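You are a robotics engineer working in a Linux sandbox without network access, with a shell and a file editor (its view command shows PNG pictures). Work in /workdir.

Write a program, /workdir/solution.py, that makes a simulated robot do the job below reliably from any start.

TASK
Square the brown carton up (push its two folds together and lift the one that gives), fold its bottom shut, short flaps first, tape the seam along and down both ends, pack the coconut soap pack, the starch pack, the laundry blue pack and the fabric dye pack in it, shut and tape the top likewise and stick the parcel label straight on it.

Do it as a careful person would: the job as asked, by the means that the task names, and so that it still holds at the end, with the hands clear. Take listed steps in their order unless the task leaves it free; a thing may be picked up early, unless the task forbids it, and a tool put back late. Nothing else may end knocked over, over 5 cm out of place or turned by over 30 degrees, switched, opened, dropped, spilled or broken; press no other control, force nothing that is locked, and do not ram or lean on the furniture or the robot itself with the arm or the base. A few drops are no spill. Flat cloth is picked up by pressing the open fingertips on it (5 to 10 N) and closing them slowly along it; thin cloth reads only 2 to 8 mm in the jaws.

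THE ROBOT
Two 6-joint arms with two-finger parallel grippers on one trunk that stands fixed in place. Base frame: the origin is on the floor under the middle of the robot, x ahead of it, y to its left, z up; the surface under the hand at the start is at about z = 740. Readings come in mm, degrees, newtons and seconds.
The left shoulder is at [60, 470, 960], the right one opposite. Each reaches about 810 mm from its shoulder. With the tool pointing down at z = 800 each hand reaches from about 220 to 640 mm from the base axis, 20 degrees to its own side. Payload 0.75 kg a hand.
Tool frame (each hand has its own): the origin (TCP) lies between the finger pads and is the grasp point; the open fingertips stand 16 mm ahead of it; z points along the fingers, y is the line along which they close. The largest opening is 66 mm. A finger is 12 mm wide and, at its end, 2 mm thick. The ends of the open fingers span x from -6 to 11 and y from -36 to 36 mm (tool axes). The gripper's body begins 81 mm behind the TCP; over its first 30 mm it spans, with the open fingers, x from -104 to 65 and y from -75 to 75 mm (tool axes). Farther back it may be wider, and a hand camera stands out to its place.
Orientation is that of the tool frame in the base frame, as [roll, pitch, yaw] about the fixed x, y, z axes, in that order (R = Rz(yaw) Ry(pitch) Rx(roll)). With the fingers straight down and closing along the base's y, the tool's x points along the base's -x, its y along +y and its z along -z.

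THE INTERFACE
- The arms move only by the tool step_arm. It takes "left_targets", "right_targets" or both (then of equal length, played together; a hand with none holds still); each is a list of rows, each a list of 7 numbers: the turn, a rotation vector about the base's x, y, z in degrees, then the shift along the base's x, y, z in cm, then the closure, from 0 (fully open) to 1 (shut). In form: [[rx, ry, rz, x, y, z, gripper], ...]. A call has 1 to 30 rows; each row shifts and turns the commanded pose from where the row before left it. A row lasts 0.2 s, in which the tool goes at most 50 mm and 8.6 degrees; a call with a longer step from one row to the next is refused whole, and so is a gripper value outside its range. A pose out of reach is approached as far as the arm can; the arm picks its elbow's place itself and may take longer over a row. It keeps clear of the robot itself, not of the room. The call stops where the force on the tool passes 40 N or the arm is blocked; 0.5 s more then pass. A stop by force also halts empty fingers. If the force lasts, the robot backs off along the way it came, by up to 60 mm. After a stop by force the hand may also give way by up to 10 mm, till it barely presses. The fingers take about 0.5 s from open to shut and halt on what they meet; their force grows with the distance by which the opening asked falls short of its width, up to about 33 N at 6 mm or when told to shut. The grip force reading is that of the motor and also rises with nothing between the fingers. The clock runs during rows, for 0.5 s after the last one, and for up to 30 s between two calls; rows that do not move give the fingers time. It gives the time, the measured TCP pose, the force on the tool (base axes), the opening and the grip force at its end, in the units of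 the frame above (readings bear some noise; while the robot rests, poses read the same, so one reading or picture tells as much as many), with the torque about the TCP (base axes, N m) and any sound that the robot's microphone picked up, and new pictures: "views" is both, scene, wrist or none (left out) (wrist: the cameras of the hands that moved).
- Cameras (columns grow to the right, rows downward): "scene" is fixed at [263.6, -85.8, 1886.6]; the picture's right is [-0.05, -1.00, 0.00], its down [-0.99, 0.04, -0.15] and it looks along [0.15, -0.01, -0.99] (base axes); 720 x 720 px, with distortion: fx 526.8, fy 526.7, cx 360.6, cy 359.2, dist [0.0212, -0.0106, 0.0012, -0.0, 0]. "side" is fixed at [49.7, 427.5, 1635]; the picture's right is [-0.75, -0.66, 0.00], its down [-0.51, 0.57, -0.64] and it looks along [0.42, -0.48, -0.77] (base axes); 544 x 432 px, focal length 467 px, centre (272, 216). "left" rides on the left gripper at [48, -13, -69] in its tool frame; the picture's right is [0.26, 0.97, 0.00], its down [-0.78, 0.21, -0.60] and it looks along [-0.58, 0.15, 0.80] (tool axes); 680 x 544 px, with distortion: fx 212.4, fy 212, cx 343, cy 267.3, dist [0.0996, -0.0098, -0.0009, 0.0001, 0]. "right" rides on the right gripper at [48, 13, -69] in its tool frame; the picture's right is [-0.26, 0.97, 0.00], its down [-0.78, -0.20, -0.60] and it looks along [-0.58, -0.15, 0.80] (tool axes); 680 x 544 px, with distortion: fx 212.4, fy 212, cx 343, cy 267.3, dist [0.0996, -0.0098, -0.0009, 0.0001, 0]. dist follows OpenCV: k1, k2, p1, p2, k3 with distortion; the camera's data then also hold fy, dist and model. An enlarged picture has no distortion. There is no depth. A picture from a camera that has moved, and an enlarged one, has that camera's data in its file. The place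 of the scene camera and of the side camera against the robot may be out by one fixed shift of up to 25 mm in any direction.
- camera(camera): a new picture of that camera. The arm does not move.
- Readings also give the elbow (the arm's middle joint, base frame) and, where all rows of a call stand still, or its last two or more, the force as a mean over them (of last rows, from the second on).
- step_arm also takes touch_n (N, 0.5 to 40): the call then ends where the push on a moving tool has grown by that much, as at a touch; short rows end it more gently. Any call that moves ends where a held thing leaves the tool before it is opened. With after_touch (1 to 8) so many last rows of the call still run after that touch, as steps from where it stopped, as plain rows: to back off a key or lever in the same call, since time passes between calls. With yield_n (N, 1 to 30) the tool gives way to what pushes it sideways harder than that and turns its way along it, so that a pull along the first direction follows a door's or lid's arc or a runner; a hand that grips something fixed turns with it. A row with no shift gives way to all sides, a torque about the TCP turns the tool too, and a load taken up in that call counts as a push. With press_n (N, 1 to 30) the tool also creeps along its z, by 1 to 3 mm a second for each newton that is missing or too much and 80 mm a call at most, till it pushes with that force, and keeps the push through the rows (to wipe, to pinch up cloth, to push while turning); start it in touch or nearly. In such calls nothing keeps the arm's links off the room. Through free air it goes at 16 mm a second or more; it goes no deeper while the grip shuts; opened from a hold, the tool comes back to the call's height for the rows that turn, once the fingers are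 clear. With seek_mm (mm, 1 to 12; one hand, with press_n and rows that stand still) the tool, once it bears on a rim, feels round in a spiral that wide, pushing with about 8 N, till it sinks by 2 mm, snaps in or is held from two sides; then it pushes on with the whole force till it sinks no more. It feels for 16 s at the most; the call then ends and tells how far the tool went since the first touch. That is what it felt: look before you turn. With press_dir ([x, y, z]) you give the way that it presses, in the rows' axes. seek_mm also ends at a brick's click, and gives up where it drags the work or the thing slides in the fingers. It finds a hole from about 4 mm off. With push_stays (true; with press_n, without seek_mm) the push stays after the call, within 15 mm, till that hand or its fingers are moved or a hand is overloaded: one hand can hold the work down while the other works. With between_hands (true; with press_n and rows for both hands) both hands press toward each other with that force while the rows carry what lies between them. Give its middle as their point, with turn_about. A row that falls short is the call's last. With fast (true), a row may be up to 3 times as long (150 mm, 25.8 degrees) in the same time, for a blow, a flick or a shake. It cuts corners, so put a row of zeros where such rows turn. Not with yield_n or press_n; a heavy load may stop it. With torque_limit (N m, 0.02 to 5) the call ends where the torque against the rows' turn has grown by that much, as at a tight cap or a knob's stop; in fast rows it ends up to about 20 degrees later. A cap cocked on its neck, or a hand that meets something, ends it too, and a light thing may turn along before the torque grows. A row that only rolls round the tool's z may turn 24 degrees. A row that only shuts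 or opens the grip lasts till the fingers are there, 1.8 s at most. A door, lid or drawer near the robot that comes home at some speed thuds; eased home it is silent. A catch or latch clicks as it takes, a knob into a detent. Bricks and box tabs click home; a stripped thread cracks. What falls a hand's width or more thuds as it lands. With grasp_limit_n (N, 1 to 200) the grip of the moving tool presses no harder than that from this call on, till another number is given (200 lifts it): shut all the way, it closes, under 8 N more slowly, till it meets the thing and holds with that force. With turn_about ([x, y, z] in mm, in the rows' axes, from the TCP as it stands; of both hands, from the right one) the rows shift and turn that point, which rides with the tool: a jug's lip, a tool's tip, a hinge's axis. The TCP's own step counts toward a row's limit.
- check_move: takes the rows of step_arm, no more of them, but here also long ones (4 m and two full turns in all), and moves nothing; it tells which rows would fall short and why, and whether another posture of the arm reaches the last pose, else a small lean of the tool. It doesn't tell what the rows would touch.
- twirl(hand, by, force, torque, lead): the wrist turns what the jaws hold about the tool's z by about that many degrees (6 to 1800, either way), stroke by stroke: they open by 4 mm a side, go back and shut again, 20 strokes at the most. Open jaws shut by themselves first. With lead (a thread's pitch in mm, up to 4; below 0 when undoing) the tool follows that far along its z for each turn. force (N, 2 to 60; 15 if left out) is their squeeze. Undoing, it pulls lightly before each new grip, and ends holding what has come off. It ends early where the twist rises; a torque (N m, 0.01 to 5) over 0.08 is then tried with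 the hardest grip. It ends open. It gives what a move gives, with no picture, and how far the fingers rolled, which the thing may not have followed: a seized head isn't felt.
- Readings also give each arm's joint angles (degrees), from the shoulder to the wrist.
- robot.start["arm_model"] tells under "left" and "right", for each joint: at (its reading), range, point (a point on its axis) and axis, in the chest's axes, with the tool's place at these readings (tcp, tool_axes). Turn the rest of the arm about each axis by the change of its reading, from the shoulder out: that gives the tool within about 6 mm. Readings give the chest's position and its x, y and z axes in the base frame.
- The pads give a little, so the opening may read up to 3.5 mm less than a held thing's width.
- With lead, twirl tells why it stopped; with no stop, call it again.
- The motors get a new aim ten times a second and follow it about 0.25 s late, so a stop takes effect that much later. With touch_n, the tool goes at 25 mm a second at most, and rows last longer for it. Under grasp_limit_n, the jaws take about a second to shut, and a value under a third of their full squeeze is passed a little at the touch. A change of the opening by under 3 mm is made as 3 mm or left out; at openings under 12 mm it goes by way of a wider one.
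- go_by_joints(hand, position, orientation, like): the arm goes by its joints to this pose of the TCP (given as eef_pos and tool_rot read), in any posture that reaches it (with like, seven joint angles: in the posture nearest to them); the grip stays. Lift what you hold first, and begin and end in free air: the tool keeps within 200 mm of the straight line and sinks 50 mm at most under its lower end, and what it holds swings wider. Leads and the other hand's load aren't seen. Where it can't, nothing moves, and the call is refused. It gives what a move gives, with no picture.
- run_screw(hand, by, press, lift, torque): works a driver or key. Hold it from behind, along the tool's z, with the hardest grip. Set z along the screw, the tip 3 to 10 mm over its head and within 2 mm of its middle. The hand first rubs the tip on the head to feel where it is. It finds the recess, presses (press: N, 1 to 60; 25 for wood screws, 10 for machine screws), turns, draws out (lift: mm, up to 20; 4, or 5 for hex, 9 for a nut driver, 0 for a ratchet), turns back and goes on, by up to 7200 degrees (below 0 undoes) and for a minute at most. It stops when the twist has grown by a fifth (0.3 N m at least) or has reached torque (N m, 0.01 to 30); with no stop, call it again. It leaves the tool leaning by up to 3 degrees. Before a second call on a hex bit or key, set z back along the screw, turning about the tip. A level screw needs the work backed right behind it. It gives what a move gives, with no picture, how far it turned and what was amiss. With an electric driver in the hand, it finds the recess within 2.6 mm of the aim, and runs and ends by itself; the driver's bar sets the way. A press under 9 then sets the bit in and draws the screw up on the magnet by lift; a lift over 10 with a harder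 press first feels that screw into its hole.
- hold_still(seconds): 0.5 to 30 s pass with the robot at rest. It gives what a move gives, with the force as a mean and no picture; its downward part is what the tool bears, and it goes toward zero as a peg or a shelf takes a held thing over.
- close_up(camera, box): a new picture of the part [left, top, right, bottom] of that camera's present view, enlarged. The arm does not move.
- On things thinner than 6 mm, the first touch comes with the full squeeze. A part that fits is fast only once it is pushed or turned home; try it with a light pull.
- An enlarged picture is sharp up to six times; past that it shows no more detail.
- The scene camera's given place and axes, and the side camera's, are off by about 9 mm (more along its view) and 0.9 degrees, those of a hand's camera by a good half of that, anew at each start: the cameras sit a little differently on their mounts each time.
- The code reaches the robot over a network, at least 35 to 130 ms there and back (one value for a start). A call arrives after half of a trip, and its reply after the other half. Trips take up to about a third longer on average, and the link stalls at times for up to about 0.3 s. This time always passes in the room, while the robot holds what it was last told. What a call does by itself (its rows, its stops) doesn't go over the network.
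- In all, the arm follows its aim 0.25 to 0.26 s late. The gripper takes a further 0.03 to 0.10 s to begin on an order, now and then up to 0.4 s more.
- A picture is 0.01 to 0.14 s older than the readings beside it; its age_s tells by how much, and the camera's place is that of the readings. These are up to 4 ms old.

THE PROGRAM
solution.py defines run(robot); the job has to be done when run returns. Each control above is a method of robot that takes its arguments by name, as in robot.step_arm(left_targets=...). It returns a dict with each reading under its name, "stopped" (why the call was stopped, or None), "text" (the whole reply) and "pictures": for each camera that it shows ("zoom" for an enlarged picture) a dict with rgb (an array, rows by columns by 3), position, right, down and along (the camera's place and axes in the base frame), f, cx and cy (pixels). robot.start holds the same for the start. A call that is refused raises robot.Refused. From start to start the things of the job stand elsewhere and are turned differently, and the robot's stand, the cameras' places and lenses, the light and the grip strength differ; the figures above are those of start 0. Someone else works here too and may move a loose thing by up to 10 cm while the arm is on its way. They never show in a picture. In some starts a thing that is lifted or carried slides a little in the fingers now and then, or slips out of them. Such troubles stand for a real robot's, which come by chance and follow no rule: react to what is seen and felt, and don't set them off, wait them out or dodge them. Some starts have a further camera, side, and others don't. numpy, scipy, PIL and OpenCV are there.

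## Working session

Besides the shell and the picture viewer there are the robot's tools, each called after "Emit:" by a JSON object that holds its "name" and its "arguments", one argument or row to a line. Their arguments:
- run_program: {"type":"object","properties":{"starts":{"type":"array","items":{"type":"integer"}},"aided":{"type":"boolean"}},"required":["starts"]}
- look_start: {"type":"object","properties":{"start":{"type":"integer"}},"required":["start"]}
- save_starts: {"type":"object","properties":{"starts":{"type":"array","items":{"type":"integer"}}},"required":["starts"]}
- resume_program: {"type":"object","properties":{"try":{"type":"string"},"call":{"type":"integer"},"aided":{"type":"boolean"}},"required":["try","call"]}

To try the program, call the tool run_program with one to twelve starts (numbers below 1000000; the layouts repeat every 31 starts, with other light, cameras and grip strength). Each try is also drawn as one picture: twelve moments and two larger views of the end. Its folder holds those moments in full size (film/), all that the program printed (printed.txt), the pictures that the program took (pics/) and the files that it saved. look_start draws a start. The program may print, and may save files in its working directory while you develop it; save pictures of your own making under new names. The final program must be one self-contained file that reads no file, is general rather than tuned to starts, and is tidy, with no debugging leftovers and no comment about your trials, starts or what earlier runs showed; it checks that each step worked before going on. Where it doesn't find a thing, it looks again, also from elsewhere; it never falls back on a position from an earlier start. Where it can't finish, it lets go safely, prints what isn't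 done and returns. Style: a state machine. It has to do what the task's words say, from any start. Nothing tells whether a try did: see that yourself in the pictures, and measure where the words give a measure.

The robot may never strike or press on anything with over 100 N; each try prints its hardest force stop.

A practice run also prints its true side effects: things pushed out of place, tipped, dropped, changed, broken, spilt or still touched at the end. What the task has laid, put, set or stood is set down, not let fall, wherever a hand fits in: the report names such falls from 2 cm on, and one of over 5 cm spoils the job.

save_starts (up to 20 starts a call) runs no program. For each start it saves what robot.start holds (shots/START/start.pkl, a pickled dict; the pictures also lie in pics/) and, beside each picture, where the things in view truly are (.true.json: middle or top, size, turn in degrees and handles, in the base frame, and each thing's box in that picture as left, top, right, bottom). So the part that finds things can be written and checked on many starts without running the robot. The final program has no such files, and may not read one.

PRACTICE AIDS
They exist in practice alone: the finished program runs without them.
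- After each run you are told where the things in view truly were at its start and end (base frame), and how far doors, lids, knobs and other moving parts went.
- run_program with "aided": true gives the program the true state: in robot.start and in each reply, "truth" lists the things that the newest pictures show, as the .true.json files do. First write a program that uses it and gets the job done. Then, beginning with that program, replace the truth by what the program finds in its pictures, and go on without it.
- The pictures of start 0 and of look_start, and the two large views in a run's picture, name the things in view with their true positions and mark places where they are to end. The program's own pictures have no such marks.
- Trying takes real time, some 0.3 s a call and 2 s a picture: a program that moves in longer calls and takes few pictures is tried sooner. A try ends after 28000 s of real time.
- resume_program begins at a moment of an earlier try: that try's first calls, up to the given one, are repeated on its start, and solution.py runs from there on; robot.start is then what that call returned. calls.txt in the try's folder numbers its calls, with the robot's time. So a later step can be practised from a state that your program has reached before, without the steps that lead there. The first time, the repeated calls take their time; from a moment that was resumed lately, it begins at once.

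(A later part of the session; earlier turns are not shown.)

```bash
        body.move({"right": [*raised[-2::-1], Way(flat.p - Z * 2, flat.R)]}, 10)
        body.grip("right", 0.25, grasp_limit_n=200)
        body.move({"right": above}, 15)
        return self.tidy_gun

    def tidy_gun(self):
        if not self.find_gun().moved(GUN_BALANCE[0]).near(self.gun_home.moved(GUN_BALANCE[0]), 28, 18):
            self.slide_gun(self.gun_home)
        self.done.add("put the tape gun back")
        return self.check_seam

    def check_seam(self):
        flaps = self.find_carton(standing(self.face, 90, 90, 12), standing(self.face, 88, 53, 12)).shape[1::2]
        if f"tape the {self.face}" not in self.done:
            return self.fetch_gun
        if flaps.min() < 75:
            self.done.remove(f"tape the {self.face}")
            raise Trouble("the flaps did not stay shut")
        return self.turn_over if self.face == "bottom" else self.fetch_label

''')
sub('''        both([hold(K, balance + 40, 60, 0), hold(K, 195, 70, 0), *rolled(way)], 12, 6)
''','''        both([hold(K, balance + 40, 60, 0)], 12)
        if (body.miss("right") - body.miss("left")) @ K.n > 25:
            raise Trouble("the carton is not between the hands")
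        both([hold(K, 195, 70, 0), *rolled(way)], 12, 6)
        self.face, self.station = "top", S
''')
sub('''            arm.point = FINGERTIPS
        self.face, self.station = "top", S
''','''            arm.unload()
''')
sub('''            raise Trouble("a long flap did not stay spread")
        return self.pack
''','''            raise Trouble("a long flap did not stay spread")
        return self.fetch_pack
''')
sub('''if self.find_carton(standing("top", 0, SPREAD["top"])).shape[1::2].max() > -22:''','''if self.find_carton(standing("top", 0, SPREAD["top"]), standing("top", 0, -10, 12)).shape[1::2].max() > -22:''')
span('    def pack(self)','    # ---- the label','''    def next_pack(self):
        return next((name for name in PACKS if f"pack the {name}" not in self.done), None)

    def fetch_pack(self):
        """Takes the next pack from wherever it lies."""
        body, K, name = self.body, self.carton, self.next_pack()
        try:
            P = self.find_from_above("left", lying_pack(name), self.seen[name].place, (130, 130), range(-90, 90, 10))
        except Trouble:
            P = self.find_from_above("left", lying_pack(name), K.moved(0, 40), (260, 260), range(-90, 90, 10))
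        (_, width, height), lean = PACKS[name][0], PACKING[name][2]
        toward = unit((P.centre - SHOULDER["left"]) * [1, 1, 0])
        obstacles = [Block(K, 227, 250, 180)]
        if Block(K, LENGTH, WIDTH, 100).distance(P.centre[None]) < 0:
            obstacles = [wall for side in (1, -1) for wall in (Block(K.moved(side * (LENGTH / 2 + 50)), 100, 300, 175),
                                                               Block(K.moved(0, side * (WIDTH / 2 + 50)), 300, 100, 105))]

        def plan(option):
            roll, more, facing, pull = option
            F = Place(*P.centre[:2], P.heading + facing)
            R = turn(F.u * roll) @ leaning(F.n, (-F.u, lean + more))
            tip = F.at(0, 0, TRAY_FLOOR + height - PACK_BITE)
            above = tip + Z * 40 - R[:, 2] * 30
            return {"left": [Way(p, R) for p in (above + Z * 140 - toward * pull, above + Z * 60 - toward * pull / 2, above, tip)]}

        option = body.choose(product((0, 8, -8, 16, -16), (0, 8, -8, 14), (0, 180), (0, 80, 130)), plan, 6, obstacles)
        high, over, _, _ = plan(option)["left"]
        body.swing({"left": high._replace(grip=0.0)})
        body.move({"left": over})
        P = self.confirm(name, "left")
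        *lifted, at = plan(option)["left"]
        body.move({"left": [lifted[-1], at]}, 14)
        body.settle("left")
        if abs(body.grip("left", 1.0) - width) > 6:
            body.grip("left", 0.0)
            raise Trouble(f"the {name} is not in the fingers")
        body.move({"left": lifted[::-1]}, 14)
        return self.stow_pack

    def stow_pack(self):
        body, K, name = self.body, self.carton, self.next_pack()
        (length, width, height), (u, n, lean) = PACKS[name][0], PACKING[name]
        roll, low = 12 * np.sign(n), FLOOR + height - PACK_BITE + 10

        def inside(u, n, z, lean, roll=0):
            return Way(K.at(u, n, z), turn(K.u * roll) @ leaning(K.n, (-K.u, lean)))

        def plan(lean):
            return {"left": [inside(-40, 0, 240, 25), inside(-12, 0, 140, max(lean, 10)),
                             inside((u - 12) / 2, n / 3, 95, lean, roll / 3), inside(u, n * 0.85, low + 25, lean, roll)]}

        lean = body.choose([lean + more for more in (0, 4, 8, 12)], plan)
        outside, entry = inside(-140, 40, 250, 25), plan(lean)["left"]
        body.swing({"left": outside})
        self.confirm("carton", "scene", "right")
        body.move({"left": entry[:2]}, 16)
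        body.settle("left", within=2)
        body.move({"left": [*entry[2:], inside(u, n - 4 * np.sign(n), low, lean, roll)]}, 8)
        body.grip("left", 1 - (width + 8) / FULL_OPENING)
        body.move({"left": [*entry[::-1], outside]}, 16)
        slot = self.find_carton(standing("top", 0, SPREAD["top"])).place.moved(u, n)
        spots = np.mgrid[-length / 3:length / 3:9j, -width / 3:width / 3:5j, FLOOR + height:200:200].T[0]
        if self.eyes.look(["scene"], slot.centre, 200)[0].evidence(BROWN, slot.placed(spots)).mean() > 0.3:
            raise Trouble(f"the {name} is not in its place in the carton")
        self.done.add(f"pack the {name}")
        return self.fetch_pack if self.next_pack() else self.fold_short_flaps

''')
sub('''        L = self.find_from_above("right", flat_label(FEEDER_TOP), Place(440, -490, 0), (200, 220), range(-48, 49, 6))
        F = self.label_place()
        bite = LABEL_BITE - LABEL[0] / 2
''','''        L, F = self.find_label(), self.label_place()
        bite, shelf = LABEL_BITE - LABEL[0] / 2, FEEDER[2]
''')
s=s.replace('FEEDER_TOP','shelf')
span('    def lay_label','    def press_label','''    def lay_label(self):
        """Allows for how the label sits in the fingers, lays it down and pins it with the left hand before letting go."""
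        body, top = self.body, SEAM_HEIGHT["top"]
        F = self.label_place()
        body.swing({"right": self.label_ways(F)[0]})
        self.confirm("carton", "scene", "left")
        tips = body.pose("right")[0]
        T = Place(*tips[:2], F.heading)

        def viewpoint(attempt):
            self.park("left", attempt=attempt)
            return ["scene", "left"]

        held = self.find([held_label(tips[2] - TABLE, 45)], T, (20, 20), range(-24, 25, 6), viewpoint)
        twist, bite = wrap(held.place.heading - T.heading) * cos(held.shape[0]), LABEL[0] / 2 - LABEL_BITE
        above, *arc = self.label_ways(F.moved(-bite, 0, -twist).moved(bite, -T.local(held.place.centre)[1]))
        body.move({"right": above})
        body.swing({"left": Way(F.at(35, 50, top + 90), leaning(F.u, (F.n, 36), (-F.u, 5)), 1.0)})
        body.move({"right": arc[0]}, 10)
        body.settle("right")
        return partial(self.lower_label, arc)

    def lower_label(self, arc):
        body.move({"right": arc[1:]}, 6)
        body.move({"left": [Way(F.at(30, 5, top + 30)), Way(F.at(30, 0, top + 1)), Way(push=-Z * 10)]}, 8)
        body.move({"left": Way(F.at(0, 0, top + 1))}, 6)
        body.grip("right", 0.75)
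        body.move({"right": [Way(arc[-1].p - F.u * 28 + Z * 6), Way(arc[-1].p - F.u * 45 + Z * 90)]}, 6)
        self.nudge({"left": Z * 50})
        self.park("right")
        return self.press_label

''')
sub('''        return partial(self.lower_label, arc)

    def lower_label(self, arc):
''','''        self.label_hold = None
''')
sub('''        self.find_carton(standing("top", 90, 90, 3))
        return None
''','''        K = self.find_carton(standing("top", 90, 90, 3)).place
        L = self.find([flat_label(top)], self.label_place(), (50, 50), range(-24, 25, 6), self.from_aside).place
        corners = np.abs(K.local(upright_box(L, (*LABEL, 0), 0, WHITE)[0][1])).max(0)
        if abs(wrap(L.heading - K.heading, 180)) > 8 or corners[0] > END_WALL or corners[1] > WIDTH / 2 + 2 * CARD:
            print("The label is on the carton, but not straight on its top.")
        else:
            self.done.add("stick the label on")
        return None
''')
sub('''    def find_carton(self, *things, near=None, reach=(130, 130), hands=HANDS):
        def viewpoint(attempt):
            self.park(*hands, attempt=attempt)
            return ["scene", *hands]

        sighting = self.find(things, near or self.seen["carton"].place, reach, range(-48, 49, 6), viewpoint)
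''','''    def from_aside(self, attempt, hands=HANDS):
        self.park(*hands, attempt=attempt)
        return ["scene", *hands]

    def find_carton(self, *things, near=None, hands=HANDS):
        sighting = self.find(things, near or self.seen["carton"].place, (130, 130), range(-48, 49, 6),
                             lambda attempt: self.from_aside(attempt, hands))
''')
sub('''
        def viewpoint(attempt):
            self.park("left", attempt=attempt)
            return ["scene", "left"]

        held = self.find([held_label(tips[2] - TABLE, 45)], T, (20, 20), range(-24, 25, 6), viewpoint)
''','''        held = self.find([held_label(tips[2] - TABLE, 45)], T, (20, 20), range(-24, 25, 6),
                         lambda attempt: self.from_aside(attempt, ["left"]))
''')
sub('''        flat = lying(FLAT, 0.2)

        def viewpoint(attempt):
            self.park(*HANDS, attempt=attempt)
            return ["scene"]

        K = self.find([flat], Place(450, 40, -90), (150, 240), range(-48, 49, 4), viewpoint).place
''','''        K = self.find([lying(FLAT, 0.2)], Place(450, 40, -90), (150, 240), range(-48, 49, 4),
                      lambda attempt: self.from_aside(attempt)[:1]).place
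''')
span('    # ---- after a trouble',None,'''    # ---- after a trouble

    def recover(self, failed):
        """Takes the hands out of the work, looks at how things stand and gives the state to go on from."""
        body = self.body
        if body.holds("right") and body.arms["right"].weight:
            return self.recover_with_gun(failed)
        if failed == self.stow_pack and body.holds("left"):
            self.withdraw("left")
            self.find_carton(self.seen["carton"].thing, hands=["right"])
            return failed
        if failed == self.lay_label and self.label_hold:
            return self.recover_label()
        self.release(failed)
        if failed in (self.make_room, self.square, self.stand_up):
            seen = self.find_carton(lying(FLAT, 0.2), lying(20), lying(50), lying(83), standing("bottom", 0, 0, 3))
            if len(seen.shape) == 1 and seen.shape[0] < 70:
                return self.size_up
            self.done.add("square the carton up")
            return self.stand_up if len(seen.shape) == 1 else self.fold_short_flaps
        if failed in (self.fold_short_flaps, self.fold_long_flaps):
            seen = self.find_carton(*[standing(self.face, short, long, 15) for short, long
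                                      in ((85, SPREAD[self.face]), (85, 0), (88, 53), (45, SPREAD[self.face]), (0, SPREAD[self.face]))])
            return self.fold_long_flaps if seen.shape[1::2].max() > 30 else self.fold_short_flaps
        if self.gun_handled or failed in (self.fetch_gun, self.check_seam):
            return self.tidy_gun
        if failed == self.turn_over and self.face == "top":
            self.find_carton(standing("top", 0, 0, 3), near=self.station)
            return self.spread_flaps
        if failed == self.spread_flaps:
            self.find_carton(standing("top", 0, 0, 12), standing("top", 0, SPREAD["top"], 12))
        elif self.done:
            self.find_carton(self.seen["carton"].thing)
        return {self.stow_pack: self.fetch_pack, self.lay_label: self.press_label}.get(failed, failed)

    def recover_with_gun(self, failed):
        """Goes on along the seam where the tape is still joined to it; otherwise puts the gun down first."""
        if not self.taping:
            self.withdraw("right", "left")
            self.park("left")
            return self.lay_gun_down
        self.body.steady(*HANDS)
        self.track_carton()
        return {self.start_tape: self.round_edge, self.tape_far_end: self.tape_seam}.get(failed, failed)

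    def recover_label(self):
        """Keeps the fingers shut on the label, unless it is seen to be on the feeder still."""
        self.withdraw("right", "left")
        self.find_carton(self.seen["carton"].thing)
        try:
            self.find_label()
        except Trouble:
            return self.lay_label
        return self.fetch_label

    def release(self, failed):
        """Sets down what is being carried, lets go and takes the hands clear."""
        body = self.body
        self.taping = False
        if failed == self.turn_over and body.arms["left"].point[0]:
            self.set_down(*HANDS)
            across = unit(body.aim("left")[0] - body.aim("right")[0])
            self.nudge({"left": across * 15, "right": -across * 15})
        for hand in HANDS:
            if body.arms[hand].grip == 1 and body.opening(hand) > 2 and failed != self.fetch_label:
                self.set_down(hand)
        self.let_go(*HANDS)

    def give_up(self, failed):
        """Leaves the work as it is, with the tape gun back on the table and the hands clear."""
        def lay_gun_down():
            if self.body.holds("right") and self.body.arms["right"].weight:
                self.withdraw("right", "left")
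                self.lay_gun_down()

        for step in (lay_gun_down, lambda: self.release(failed), lambda: self.park(*HANDS)):
            try:
                step()
            except Trouble as trouble:
                print(f"While letting go: {trouble}.")
''')
open('src/d_job.py','w').write(s)
open('src/e_machine.py','w').write('''

def work(job, state):
    """Runs the states; after a trouble it recovers and goes on, up to three times for each state of a step."""
    troubles, failed = Counter(), None
    while state:
        try:
            state, failed = job.recover(failed) if failed else state(), None
        except Trouble as trouble:
            print(f"{state.__name__}: {trouble}.")
            key, failed = (state.__name__, job.face, job.next_pack()), state
            troubles[key] += 1
            if troubles[key] > 3:
                return job.give_up(failed)


def run(robot):
    job = Job(robot)
    work(job, job.get_ready)
    undone = [step for step in STEPS if step not in job.done]
    print(f"Not done: {'; '.join(undone)}." if undone else "The parcel is packed, taped and labelled.")
''')
s=open('src/c_eyes.py').read(); s=s.replace('[slope, 0], [6, 2], height - 40','[slope, 0], [6, 8], height - 40'); open('src/c_eyes.py','w').write(s)
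s=open('dev/shim.py').read()
i=s.index("STATES='get_ready"); j=s.index('\n',i)
s=s[:i]+"STATES='get_ready calibrate survey size_up make_room square stand_up fold_short_flaps fold_long_flaps fetch_gun hold_flaps start_tape round_edge shift_hold tape_seam tape_far_end cut_tape clear_seam lay_gun_down tidy_gun check_seam turn_over spread_flaps fetch_pack stow_pack fetch_label lay_label press_label recover give_up'.split()"+s[j:]
s=s.replace("'flat_label'): GL","'flat_label','held_label'): GL")
s=s.replace("""e.overview=e.view('scene',e.scene); return job,name""","""e.overview=e.view('scene',e.scene)
        if not hasattr(job,'done'):
            job.done=set(STEPS[:3] +STEPS[3:3+len(job.packed)] if job.face=='top' else STEPS[:2]); job.gun_home=job.seen['tape gun'].place; job.gun_handled=True; job.taping=False
            for a in b.arms.values(): a.load=[]; a.adrift=False
        return job,name""")
s=s.replace("""        name,job=min(""","""        Arm.load=[]; name,job=min(""")
s=s.replace("b.mark('end'); b.snap('end',mm=200); return job","b.mark('end'); log('UNDONE',[x for x in STEPS if x not in job.done]); b.snap('end',mm=200); return job")
open('dev/shim.py','w').write(s)
s=open('dev/dry.py').read()
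s=s.replace("if s.cur=='pack':","if s.cur.endswith('_pack'):").replace("{'stand_up':3,'fetch_gun':22}","{'stand_up':3,'fetch_gun':22,'make_room':22,'tidy_gun':22}").replace("s.cur in('pack','fetch_gun','return_gun')","s.cur in('fetch_pack','stow_pack','fetch_gun','clear_seam','lay_gun_down')")
s=s.replace("s.sounds=['rip','snap']","s.sounds=['rip','snap'] if s.cur=='cut_tape' and s.moves>1 else ['rip']").replace("dict(reach=0,","dict(reach=0,q3=0,").replace("st['q5']=min(st['q5'],q[4])","st['q5']=min(st['q5'],q[4]); st['q3']=max(st['q3'],q[2])").replace("if n=='reach'","if n in('reach','q3')")
s=s.replace("namedtuple('V','camera')(c)","namedtuple('V','camera evidence')(c,lambda *a:-np.ones(3))")
s=s.replace("elif t.name=='tape gun': P=Place(*L['gun']).moved(-93.7,-17.3)","elif t.name=='tape gun': P=b.job.gun_aside if b.cur=='make_room' or b.cur=='fetch_gun' and b.job.face=='bottom' else Place(*L['gun']).moved(-93.7,-17.3)")
s=s.replace("elif t.name=='label': P=","elif t.name=='label': P=near if b.cur in('lay_label','press_label') else ")
s=s.replace("or 'tape' in s.cur or","or 'tape' in s.cur or s.cur in('round_edge','shift_hold') or")
open('dev/dry.py','w').write(s)
s=open('dev/fake.py').read()
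s=s.replace("heard='rip, snap' if CUR[0] in('start_tape','cut_tape') else None","heard='rip' if CUR[0] in('start_tape','tape_far_end') else 'snap' if CUR[0]=='cut_tape' else None").replace("'pack':48,","'fetch_pack':48,'stow_pack':48,")
s=s.replace("elif t.name=='tape gun': P=","elif t.name=='tape gun': P=s.gun_aside if CUR[0]=='make_room' or CUR[0]=='fetch_gun' and s.face=='bottom' else ")
s=s.replace("elif t.name=='label': P=","elif t.name=='label': P=near if CUR[0] in('lay_label','press_label') else ")
s=s.replace("    WORLD[t.name]=t.model(P,shape);","    if CUR[0]=='stow_pack': n=s.next_pack(); WORLD[n]=lying_pack(n).model(P.moved(*PACKING[n][:2]),[])\n    WORLD[t.name]=t.model(P,shape);")
open('dev/fake.py','w').write(s)
E
time python3 dev/dry.py dev/x1.py "SHOW='job.folds.near,job.folds.back,*(job.gun_aside.centre-job.gun_home.centre)[:2].round().astype(int).tolist()'" 2>&1 | tail -50
```

```text
Traceback (most recent call last):
  File "/workdir/dev/dry.py", line 94, in <module>
    if SHOW: print(i,eval(SHOW),end=' | ')
                     ~~~~^^^^^^
  File "<string>", line 1
    job.folds.near,job.folds.back,*(job.gun_aside.centre-job.gun_home.centre)[:2].round().astype(int).tolist()
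                                  ^
SyntaxError: invalid syntax
real	0m2.755s
user	0m2.805s
sys	0m0.070s
```

```bash
cd /workdir && ls && wc -l src/*.py dev/*.py
```

```text
dev
dev_bak1
last.sh
mk.py
mont.py
pics
runs
shots
show.sh
solution.py
src
src_056
src_bak1
start0
v
   408 src/a_motion.py
   216 src/b_vision.py
   227 src/c_eyes.py
   960 src/d_job.py
    21 src/e_machine.py
    56 dev/cal1.py
    27 dev/cal2.py
    25 dev/cal3.py
    29 dev/cal4.py
   100 dev/dry.py
    11 dev/e1.py
    21 dev/e10.py
    24 dev/e11.py
    15 dev/e12.py
    12 dev/e13.py
    15 dev/e2.py
    19 dev/e3.py
    19 dev/e4.py
    21 dev/e5.py
    16 dev/e6.py
    58 dev/e7.py
    48 dev/e8.py
    14 dev/e9.py
    59 dev/fake.py
    22 dev/fr.py
    19 dev/fr2.py
    15 dev/fr3.py
    13 dev/grid.py
    16 dev/grid2.py
   130 dev/lib0.py
   195 dev/lib1.py
    41 dev/off.py
    21 dev/rect.py
    13 dev/room.py
   155 dev/shim.py
   123 dev/steps.py
    29 dev/stiff.py
     7 dev/t.py
     2 dev/x1.py
    19 dev/x2.py
  3241 total
```

```bash
cd /workdir && cat src/a_motion.py
```

```text
"""Squares up a flat carton, tapes its bottom, packs it, tapes its top and labels it.

Lengths are in mm, angles in degrees, forces in newtons, all in the base frame unless said otherwise.
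"""
from collections import Counter, namedtuple
from itertools import product

import cv2
import numpy as np
from scipy.optimize import least_squares
from scipy.spatial.transform import Rotation

TABLE = 740.0
X, Y, Z = np.eye(3)
ZERO = np.zeros(3)


class Trouble(Exception):
    """A step did not go as it should."""


class Blocked(Trouble):
    """A motion was stopped by force or fell short."""


# ------------------------------------------------------------------ geometry

def vec(*values):
    return np.array(values, float)


def unit(v):
    return np.asarray(v, float) / np.linalg.norm(v)


def sin(a):
    return np.sin(np.radians(a))


def cos(a):
    return np.cos(np.radians(a))


def tan(a):
    return np.tan(np.radians(a))


def atan2(y, x):
    return np.degrees(np.arctan2(y, x))


def wrap(a, period=360):
    return (a + period / 2) % period - period / 2


def turn(rotvec):
    return Rotation.from_rotvec(rotvec, degrees=True).as_matrix()


def turn_between(a, b):
    """The rotation vector that takes the axes a to the axes b."""
    return Rotation.from_matrix(b @ a.T).as_rotvec(degrees=True)


def yaw(a):
    c, s = cos(a), sin(a)
    return np.array([[c, -s, 0], [s, c, 0], [0, 0, 1]])


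def pitch(a):
    c, s = cos(a), sin(a)
    return np.array([[c, 0, s], [0, 1, 0], [-s, 0, c]])


def axes(z, y):
    """Tool axes with the fingers along z, closing as nearly along y as they can."""
    z = unit(z)
    y = unit(y - z * (y @ z))
    return np.stack([np.cross(y, z), y, z], 1)


def leaning(y, *leans):
    """Tool axes that point down and close along y, with the wrist leant by each (direction, angle)."""
    return axes(-Z - sum(d * tan(a) for d, a in leans), y)


class Place:
    """A level frame on the table: u runs along a thing, n across it."""

    def __init__(self, x, y, heading):
        self.centre = vec(x, y, TABLE)
        self.heading = heading
        self.u, self.n = yaw(heading).T[:2]

    def at(self, u=0.0, n=0.0, z=0.0):
        return self.centre + self.u * u + self.n * n + Z * z

    def local(self, p):
        return (p - self.centre) @ yaw(self.heading)

    def placed(self, points):
        return self.centre + points @ yaw(self.heading).T

    def moved(self, u=0.0, n=0.0, turned=0.0):
        return Place(*self.at(u, n)[:2], self.heading + turned)

    def near(self, other, distance, angle):
        return np.linalg.norm(self.centre - other.centre) < distance and abs(wrap(self.heading - other.heading)) < angle


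class Block(namedtuple("Block", "place length width height")):
    """A box that stands on the table."""

    def distance(self, points):
        """From the nearest of the points; below zero where one lies inside."""
        beyond = np.abs(self.place.local(points)) - vec(self.length / 2, self.width / 2, self.height)
        return (np.linalg.norm(np.maximum(beyond, 0), axis=1) + np.minimum(beyond.max(1), 0)).min()


# ------------------------------------------------------------------ the arms

HANDS = ("left", "right")
SIDE = {"left": -1, "right": 1}
SHOULDER = {"left": vec(60, 470, 960), "right": vec(60, -470, 960)}
UPPER_ARM, FOREARM, HAND, ELBOW_KINK = 305.94, 300.0, 199.7, 11.31
LOWEST, HIGHEST = vec(-172, -102, 4, -172, -103, -172), vec(172, 68, 176, 172, 124, 172)
STICTION = vec(0.2, 1.1, 0.5, 0.22, 0.23, 0.28)     # how far each joint stays behind its command
GIVE = vec(0.37, 0.27, 0.14, 0.59, 0.14, 2.1)       # how far each joint yields to one N m
FINGERTIPS = vec(0, 0, 16)
FULL_OPENING = 66.0
HULL = np.array([(x, y, z) for x in (-25, 25) for y in (-75, -35, 0, 35, 75) for z in (-81, -111)]
                + [(x, y, z) for x, z in ((65, -69), (65, -94), (-101, -96), (-90, -150)) for y in (-25, 25)]
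                + [(x, y, z) for x in (-35, 35) for y in (-35, 35) for z in (-140, -200)]
                + [(x, y, -35) for x in (-18, 22) for y in (-52, 52)], float)      # points on the hand's body
PEDESTAL = Block(Place(0, 0, 0), 340, 1300, 94)

Way = namedtuple("Way", "p R grip push", defaults=(None,) * 4)
Way.__doc__ = "A waypoint: the working point, tool axes, closure and force to exert; None keeps the last."


def links(hand, q):
    """The elbow, the wrist, the tool's axes and the six joint axes at the joint angles q."""
    s = SIDE[hand]
    trunk = yaw(s * q[0])
    forearm = trunk @ pitch(q[1] + q[2])
    rolled = forearm @ yaw(s * q[3])
    R = rolled @ pitch(q[4]) @ yaw(s * q[5])
    elbow = SHOULDER[hand] + (trunk @ pitch(q[1] + ELBOW_KINK))[:, 2] * UPPER_ARM
    wrist = elbow + forearm[:, 2] * FOREARM
    return elbow, wrist, R, (s * Z, trunk[:, 1], trunk[:, 1], s * forearm[:, 2], rolled[:, 1], s * R[:, 2])


def forward(hand, q):
    _, wrist, R, _ = links(hand, q)
    return wrist + R[:, 2] * HAND, R


def inverse(hand, p, R):
    """The joint angles (elbow up, wrist bent forward) of a TCP pose, or None where it is too far."""
    s = SIDE[hand]
    w = p - R[:, 2] * HAND - SHOULDER[hand]
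    d = np.linalg.norm(w)
    if d > UPPER_ARM + FOREARM - 2:
        return None
    base = atan2(w[1], w[0])
    raised = np.degrees(np.arccos((UPPER_ARM ** 2 + d * d - FOREARM ** 2) / (2 * UPPER_ARM * d)))
    bent = np.degrees(np.arccos((d * d - UPPER_ARM ** 2 - FOREARM ** 2) / (2 * UPPER_ARM * FOREARM)))
    shoulder = atan2(np.hypot(w[0], w[1]), w[2]) - raised - ELBOW_KINK
    elbow = bent + ELBOW_KINK
    M = (yaw(base) @ pitch(shoulder + elbow)).T @ R
    return vec(s * base, shoulder, elbow, s * atan2(M[1, 2], M[0, 2]),
               np.degrees(np.arccos(np.clip(M[2, 2], -1, 1))), s * atan2(M[2, 1], -M[2, 0]))


def sag(hand, q):
    """How far the joints sink under the arm's own weight."""
    _, _, R, axis = links(hand, q)
    moment, out = np.cross(R[:, 2], -Z), sin(q[1] + q[2])
    return vec(0, 1.2 * sin(q[1] + ELBOW_KINK) + 0.55 * out, 0.4 * out,
               0.55 * moment @ axis[3], 0.15 * moment @ axis[4], 0)


def strain(hand, q, force, point):
    """How far the joints' commands must lead for a point of the tool to exert a force."""
    elbow, wrist, R, axis = links(hand, q)
    p = wrist + R @ (point + Z * HAND)
    pivots = (SHOULDER[hand], SHOULDER[hand], elbow, wrist, wrist, wrist)
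    return GIVE * vec(*[np.cross(p - o, force) @ a for o, a in zip(pivots, axis)]) / 1000


class Arm:
    """One arm's calibration, its load and what it was last told."""

    def __init__(self, hand):
        self.hand = hand
        self.offset, self.shift = np.zeros(6), ZERO     # true pose = forward(reading + offset) + shift
        self.mount = np.zeros(6)                        # the hand camera's turn and shift on its mount
        self.point = FINGERTIPS                         # the working point, in the tool's frame
        self.weight, self.weight_at, self.load = 0.0, ZERO, []  # the load's parts are convex, in the tool's frame
        self.grip, self.push = 0.0, ZERO
        self.command = self.aim = None
        self.adrift = False                             # whether the commanded pose is only roughly known
        self.lag, self.trim = np.zeros(6), np.zeros(6)

    def pose(self, q):
        p, R = forward(self.hand, q + self.offset)
        return p + self.shift + R @ self.point, R

    def solve(self, p, R):
        """The joint readings that put the working point at p, or None where the arm can't."""
        q = inverse(self.hand, p - self.shift - R @ self.point, R)
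        if q is None or np.any(q - self.offset < LOWEST) or np.any(q - self.offset > HIGHEST):
            return None
        return q - self.offset

    def leeway(self, ways, obstacles=()):
        """How far the arm stays from its limits and from obstacles; below zero where it can't follow the waypoints."""
        path = [inverse(self.hand, way.p - self.shift - way.R @ self.point, way.R) for way in ways]
        if any(q is None for q in path):
            return -100.0
        path = np.array(path) - self.offset
        if len(path) > 1 and np.abs(np.diff(path, axis=0))[:, 3:].max() > 130:
            return -100.0
        hull = np.concatenate([way.p + (HULL - self.point) @ way.R.T for way in ways])
        room = min(block.distance(hull) for block in (PEDESTAL, *obstacles))
        return min((path - LOWEST).min(), (HIGHEST - path).min(), path[:, 2].min() - 18, path[:, 4].min() - 8, room / 3)

    def lead(self, q, lag, push):
        """The TCP pose to command so that the soft joints come to rest at q."""
        load = strain(self.hand, q, push, self.point) + strain(self.hand, q, Z * self.weight, self.weight_at)
        return forward(self.hand, q - sag(self.hand, q) + STICTION * lag + self.trim + load)

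    def unload(self):
        self.point, self.weight, self.load = FINGERTIPS, 0.0, []

    def restart(self, command, q, adrift):
        self.command, self.aim, self.push, self.adrift = command, q, ZERO, adrift
        self.lag, self.trim = np.clip(sag(self.hand, q) / STICTION, -1, 1), np.zeros(6)


class Body:
    """Moves the two arms in true coordinates, allowing for their sag, friction and give."""

    def __init__(self, robot):
        self.robot = robot
        self.reading = robot.start
        self.arms = {hand: Arm(hand) for hand in HANDS}
        self.sounds = []

    def call(self, control, **arguments):
        try:
            reply = getattr(self.robot, control)(**arguments)
        except self.robot.Refused as refusal:
            raise Trouble(f"{control} was refused: {refusal}") from refusal
        if "left_eef_pos" in reply:
            self.reading = reply
        if reply.get("heard"):
            self.sounds += str(reply["heard"]).split(", ")
        return reply

    def joints(self, hand):
        return np.array(self.reading[hand + "_joint angles"], float)[[0, 1, 3, 4, 5, 6]]

    def pose(self, hand):
        return self.arms[hand].pose(self.joints(hand))

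    def aim(self, hand):
        return self.arms[hand].pose(self.arms[hand].aim)

    def miss(self, hand):
        """Where the working point is, less where it should be."""
        return self.pose(hand)[0] - self.aim(hand)[0]

    def opening(self, hand):
        return self.reading[hand + "_grip_width"]

    def holds(self, hand):
        """Whether a hand is shut on something as thick as a pack or a handle."""
        return self.arms[hand].grip == 1 and self.opening(hand) > 15

    def ease(self, ways, obstacles=()):
        return min(self.arms[hand].leeway(ways[hand], obstacles) for hand in ways)

    def choose(self, options, plan, enough=6, obstacles=()):
        """The first option whose waypoints the hands follow with ease, or else the easiest."""
        return max(options, key=lambda option: min(enough, self.ease(plan(option), obstacles)))

    def wait(self, seconds):
        self.call("hold_still", seconds=seconds)

    def take_over(self, hand, p, R):
        """Brings an arm to a pose by the robot's own planner, which fixes its commanded pose."""
        angles = Rotation.from_matrix(R).as_euler("xyz", degrees=True)
        self.call("go_by_joints", hand=hand, position=p.tolist(), orientation=angles.tolist(),
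                  like=[float(a) for a in self.reading[hand + "_joint angles"]])
        self.arms[hand].restart((p, R), self.joints(hand), False)

    def steady(self, *hands):
        """Fixes the commanded poses again that a stop has left uncertain."""
        for hand in hands:
            arm = self.arms[hand]
            if arm.adrift:
                self.take_over(hand, *forward(hand, arm.aim - sag(hand, arm.aim)))

    def grip(self, hand, closure, **options):
        """Shuts or opens the fingers with the arm at rest; gives the opening reached."""
        self.arms[hand].grip = closure
        self.call("step_arm", **{hand + "_targets": [[0, 0, 0, 0, 0, 0, closure]] * 2}, **options)
        return self.opening(hand)

    def move(self, ways, step=25, twist=6):
        """Straight moves through waypoints, the hands in time with each other; step is mm a row."""
        legs = {}
        for hand, way in ways.items():
            arm = self.arms[hand]
            legs[hand] = [Way(*self.aim(hand), arm.grip, arm.push)]
            for given in ([way] if isinstance(way, Way) else way):
                legs[hand].append(Way(*[old if new is None else new for old, new in zip(legs[hand][-1], given)]))
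        paths = {hand: [] for hand in legs}
        for i in range(1, max(map(len, legs.values()))):
            pairs = {hand: (leg[min(i - 1, len(leg) - 1)], leg[min(i, len(leg) - 1)]) for hand, leg in legs.items()}
            rows = max(max(np.linalg.norm(b.p - a.p) / step, np.linalg.norm(turn_between(a.R, b.R)) / twist,
                           np.linalg.norm(b.push - a.push) / 4) for a, b in pairs.values())
            rows = max(1, int(np.ceil(rows - 1e-6)))
            for hand, (a, b) in pairs.items():
                for k in np.arange(1, rows + 1) / rows:
                    q = self.arms[hand].solve(a.p + (b.p - a.p) * k, turn(turn_between(a.R, b.R) * k) @ a.R)
                    last = paths[hand][-1][0] if paths[hand] else self.arms[hand].aim
                    if q is None or np.abs(q - last).max() > 60:
                        raise Trouble(f"the {hand} arm can't go straight to {b.p.round()}")
                    paths[hand].append((q, b.grip, a.push + (b.push - a.push) * k))
        self.play(paths)

    def swing(self, ways, step=42, twist=7.5):
        """Moves through free air with the joints turning evenly."""
        self.steady(*ways)
        ends = {hand: self.arms[hand].solve(way.p, way.R) for hand, way in ways.items()}
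        for hand, q in ends.items():
            if q is None:
                raise Trouble(f"the {hand} arm can't reach {ways[hand].p.round()}")
        if all(np.abs(q - self.arms[hand].aim).max() < 0.1 and ways[hand].grip is None for hand, q in ends.items()):
            return
        rows = 1
        for hand, q in ends.items():
            poses = [forward(hand, k) for k in np.linspace(self.arms[hand].aim, q, 11)]
            for (p, R), (p2, R2) in zip(poses, poses[1:]):
                rows = max(rows, 10 * np.linalg.norm(p2 - p) / step, 10 * np.linalg.norm(turn_between(R, R2)) / twist)
        paths = {}
        for hand, q in ends.items():
            arm = self.arms[hand]
            grip = arm.grip if ways[hand].grip is None else ways[hand].grip
            paths[hand] = [(k, grip, ZERO) for k in np.linspace(arm.aim, q, int(np.ceil(rows)) + 1)[1:]]
        self.play(paths)

    def settle(self, *hands, within=1.5, tries=3):
        """Trims the commands of free hands until they stand where they should."""
        for _ in range(tries):
            astray = [hand for hand in hands if np.linalg.norm(self.miss(hand)) > within]
            if not astray:
                return
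            for hand in astray:
                arm = self.arms[hand]
                error = arm.aim - self.joints(hand)
                wrong, onward = np.abs(error) > 0.1, np.sign(error) == np.sign(arm.lag)
                arm.trim = np.clip(arm.trim + error * wrong * np.where(onward, 0.9, 0.5), -0.7, 0.7)
                lag = np.sign(error) * np.where(onward, np.maximum(np.abs(arm.lag), 0.8), 0.5)
                arm.lag = np.where(wrong, lag, arm.lag)
            self.play({hand: [(self.arms[hand].aim, self.arms[hand].grip, self.arms[hand].push)] for hand in astray})

    def play(self, paths):
        """Sends paths of (joint angles, closure, force) to the robot as rows."""
        states = {}
        for hand, path in paths.items():
            arm = self.arms[hand]
            states[hand] = [(arm.command, arm.aim, arm.lag, arm.grip, arm.push)]
            for q, grip, push in path:
                _, last, lag, _, _ = states[hand][-1]
                lag = np.clip(lag + (q - last) / 0.15, -1, 1)
                states[hand].append((arm.lead(q, lag, push), q, lag, grip, push))
        rows, after = {hand: [] for hand in paths}, {hand: [] for hand in paths}
        for i in range(1, len(next(iter(states.values())))):
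            steps = {hand: (s[i][0][0] - s[i - 1][0][0], turn_between(s[i - 1][0][1], s[i][0][1]))
                     for hand, s in states.items()}
            parts = 1 + int(max(max(np.linalg.norm(d) / 49, np.linalg.norm(r) / 8.5) for d, r in steps.values()))
            for hand, (shift, rotvec) in steps.items():
                (p, R), q = states[hand][i - 1][:2]
                _, q2, lag, grip, push = states[hand][i]
                for k in np.arange(1, parts + 1) / parts:
                    rows[hand].append([float(v) for v in (*rotvec / parts, *shift / parts / 10, grip)])
                    after[hand].append(((p + shift * k, turn(rotvec * k) @ R), q + (q2 - q) * k, lag, grip, push))
        for i in range(0, len(next(iter(rows.values()))), 30):
            reply = self.call("step_arm", **{hand + "_targets": rows[hand][i:i + 30] for hand in rows})
            short = any("out of reach" in key for key in reply)
            for hand in rows:
                arm = self.arms[hand]
                arm.command, arm.aim, arm.lag, arm.grip, arm.push = after[hand][i:i + 30][-1]
            if reply["stopped"] or short:
                for hand in rows:
                    self.regain(hand, after[hand][i:i + 30], "now the measured" in str(reply["stopped"]))
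                raise Blocked(reply["stopped"] or "a pose was out of reach")

    def regain(self, hand, planned, reset):
        """Works out the commanded pose after a call that ended early."""
        p = vec(*self.reading[hand + "_eef_pos"])
        R = Rotation.from_euler("xyz", self.reading[hand + "_tool_rot"], degrees=True).as_matrix()
        q = self.joints(hand)
        nearest = min(planned, key=lambda state: np.abs(state[1] - q).sum())
        self.arms[hand].restart((p, R) if reset else nearest[0], q, True)
```

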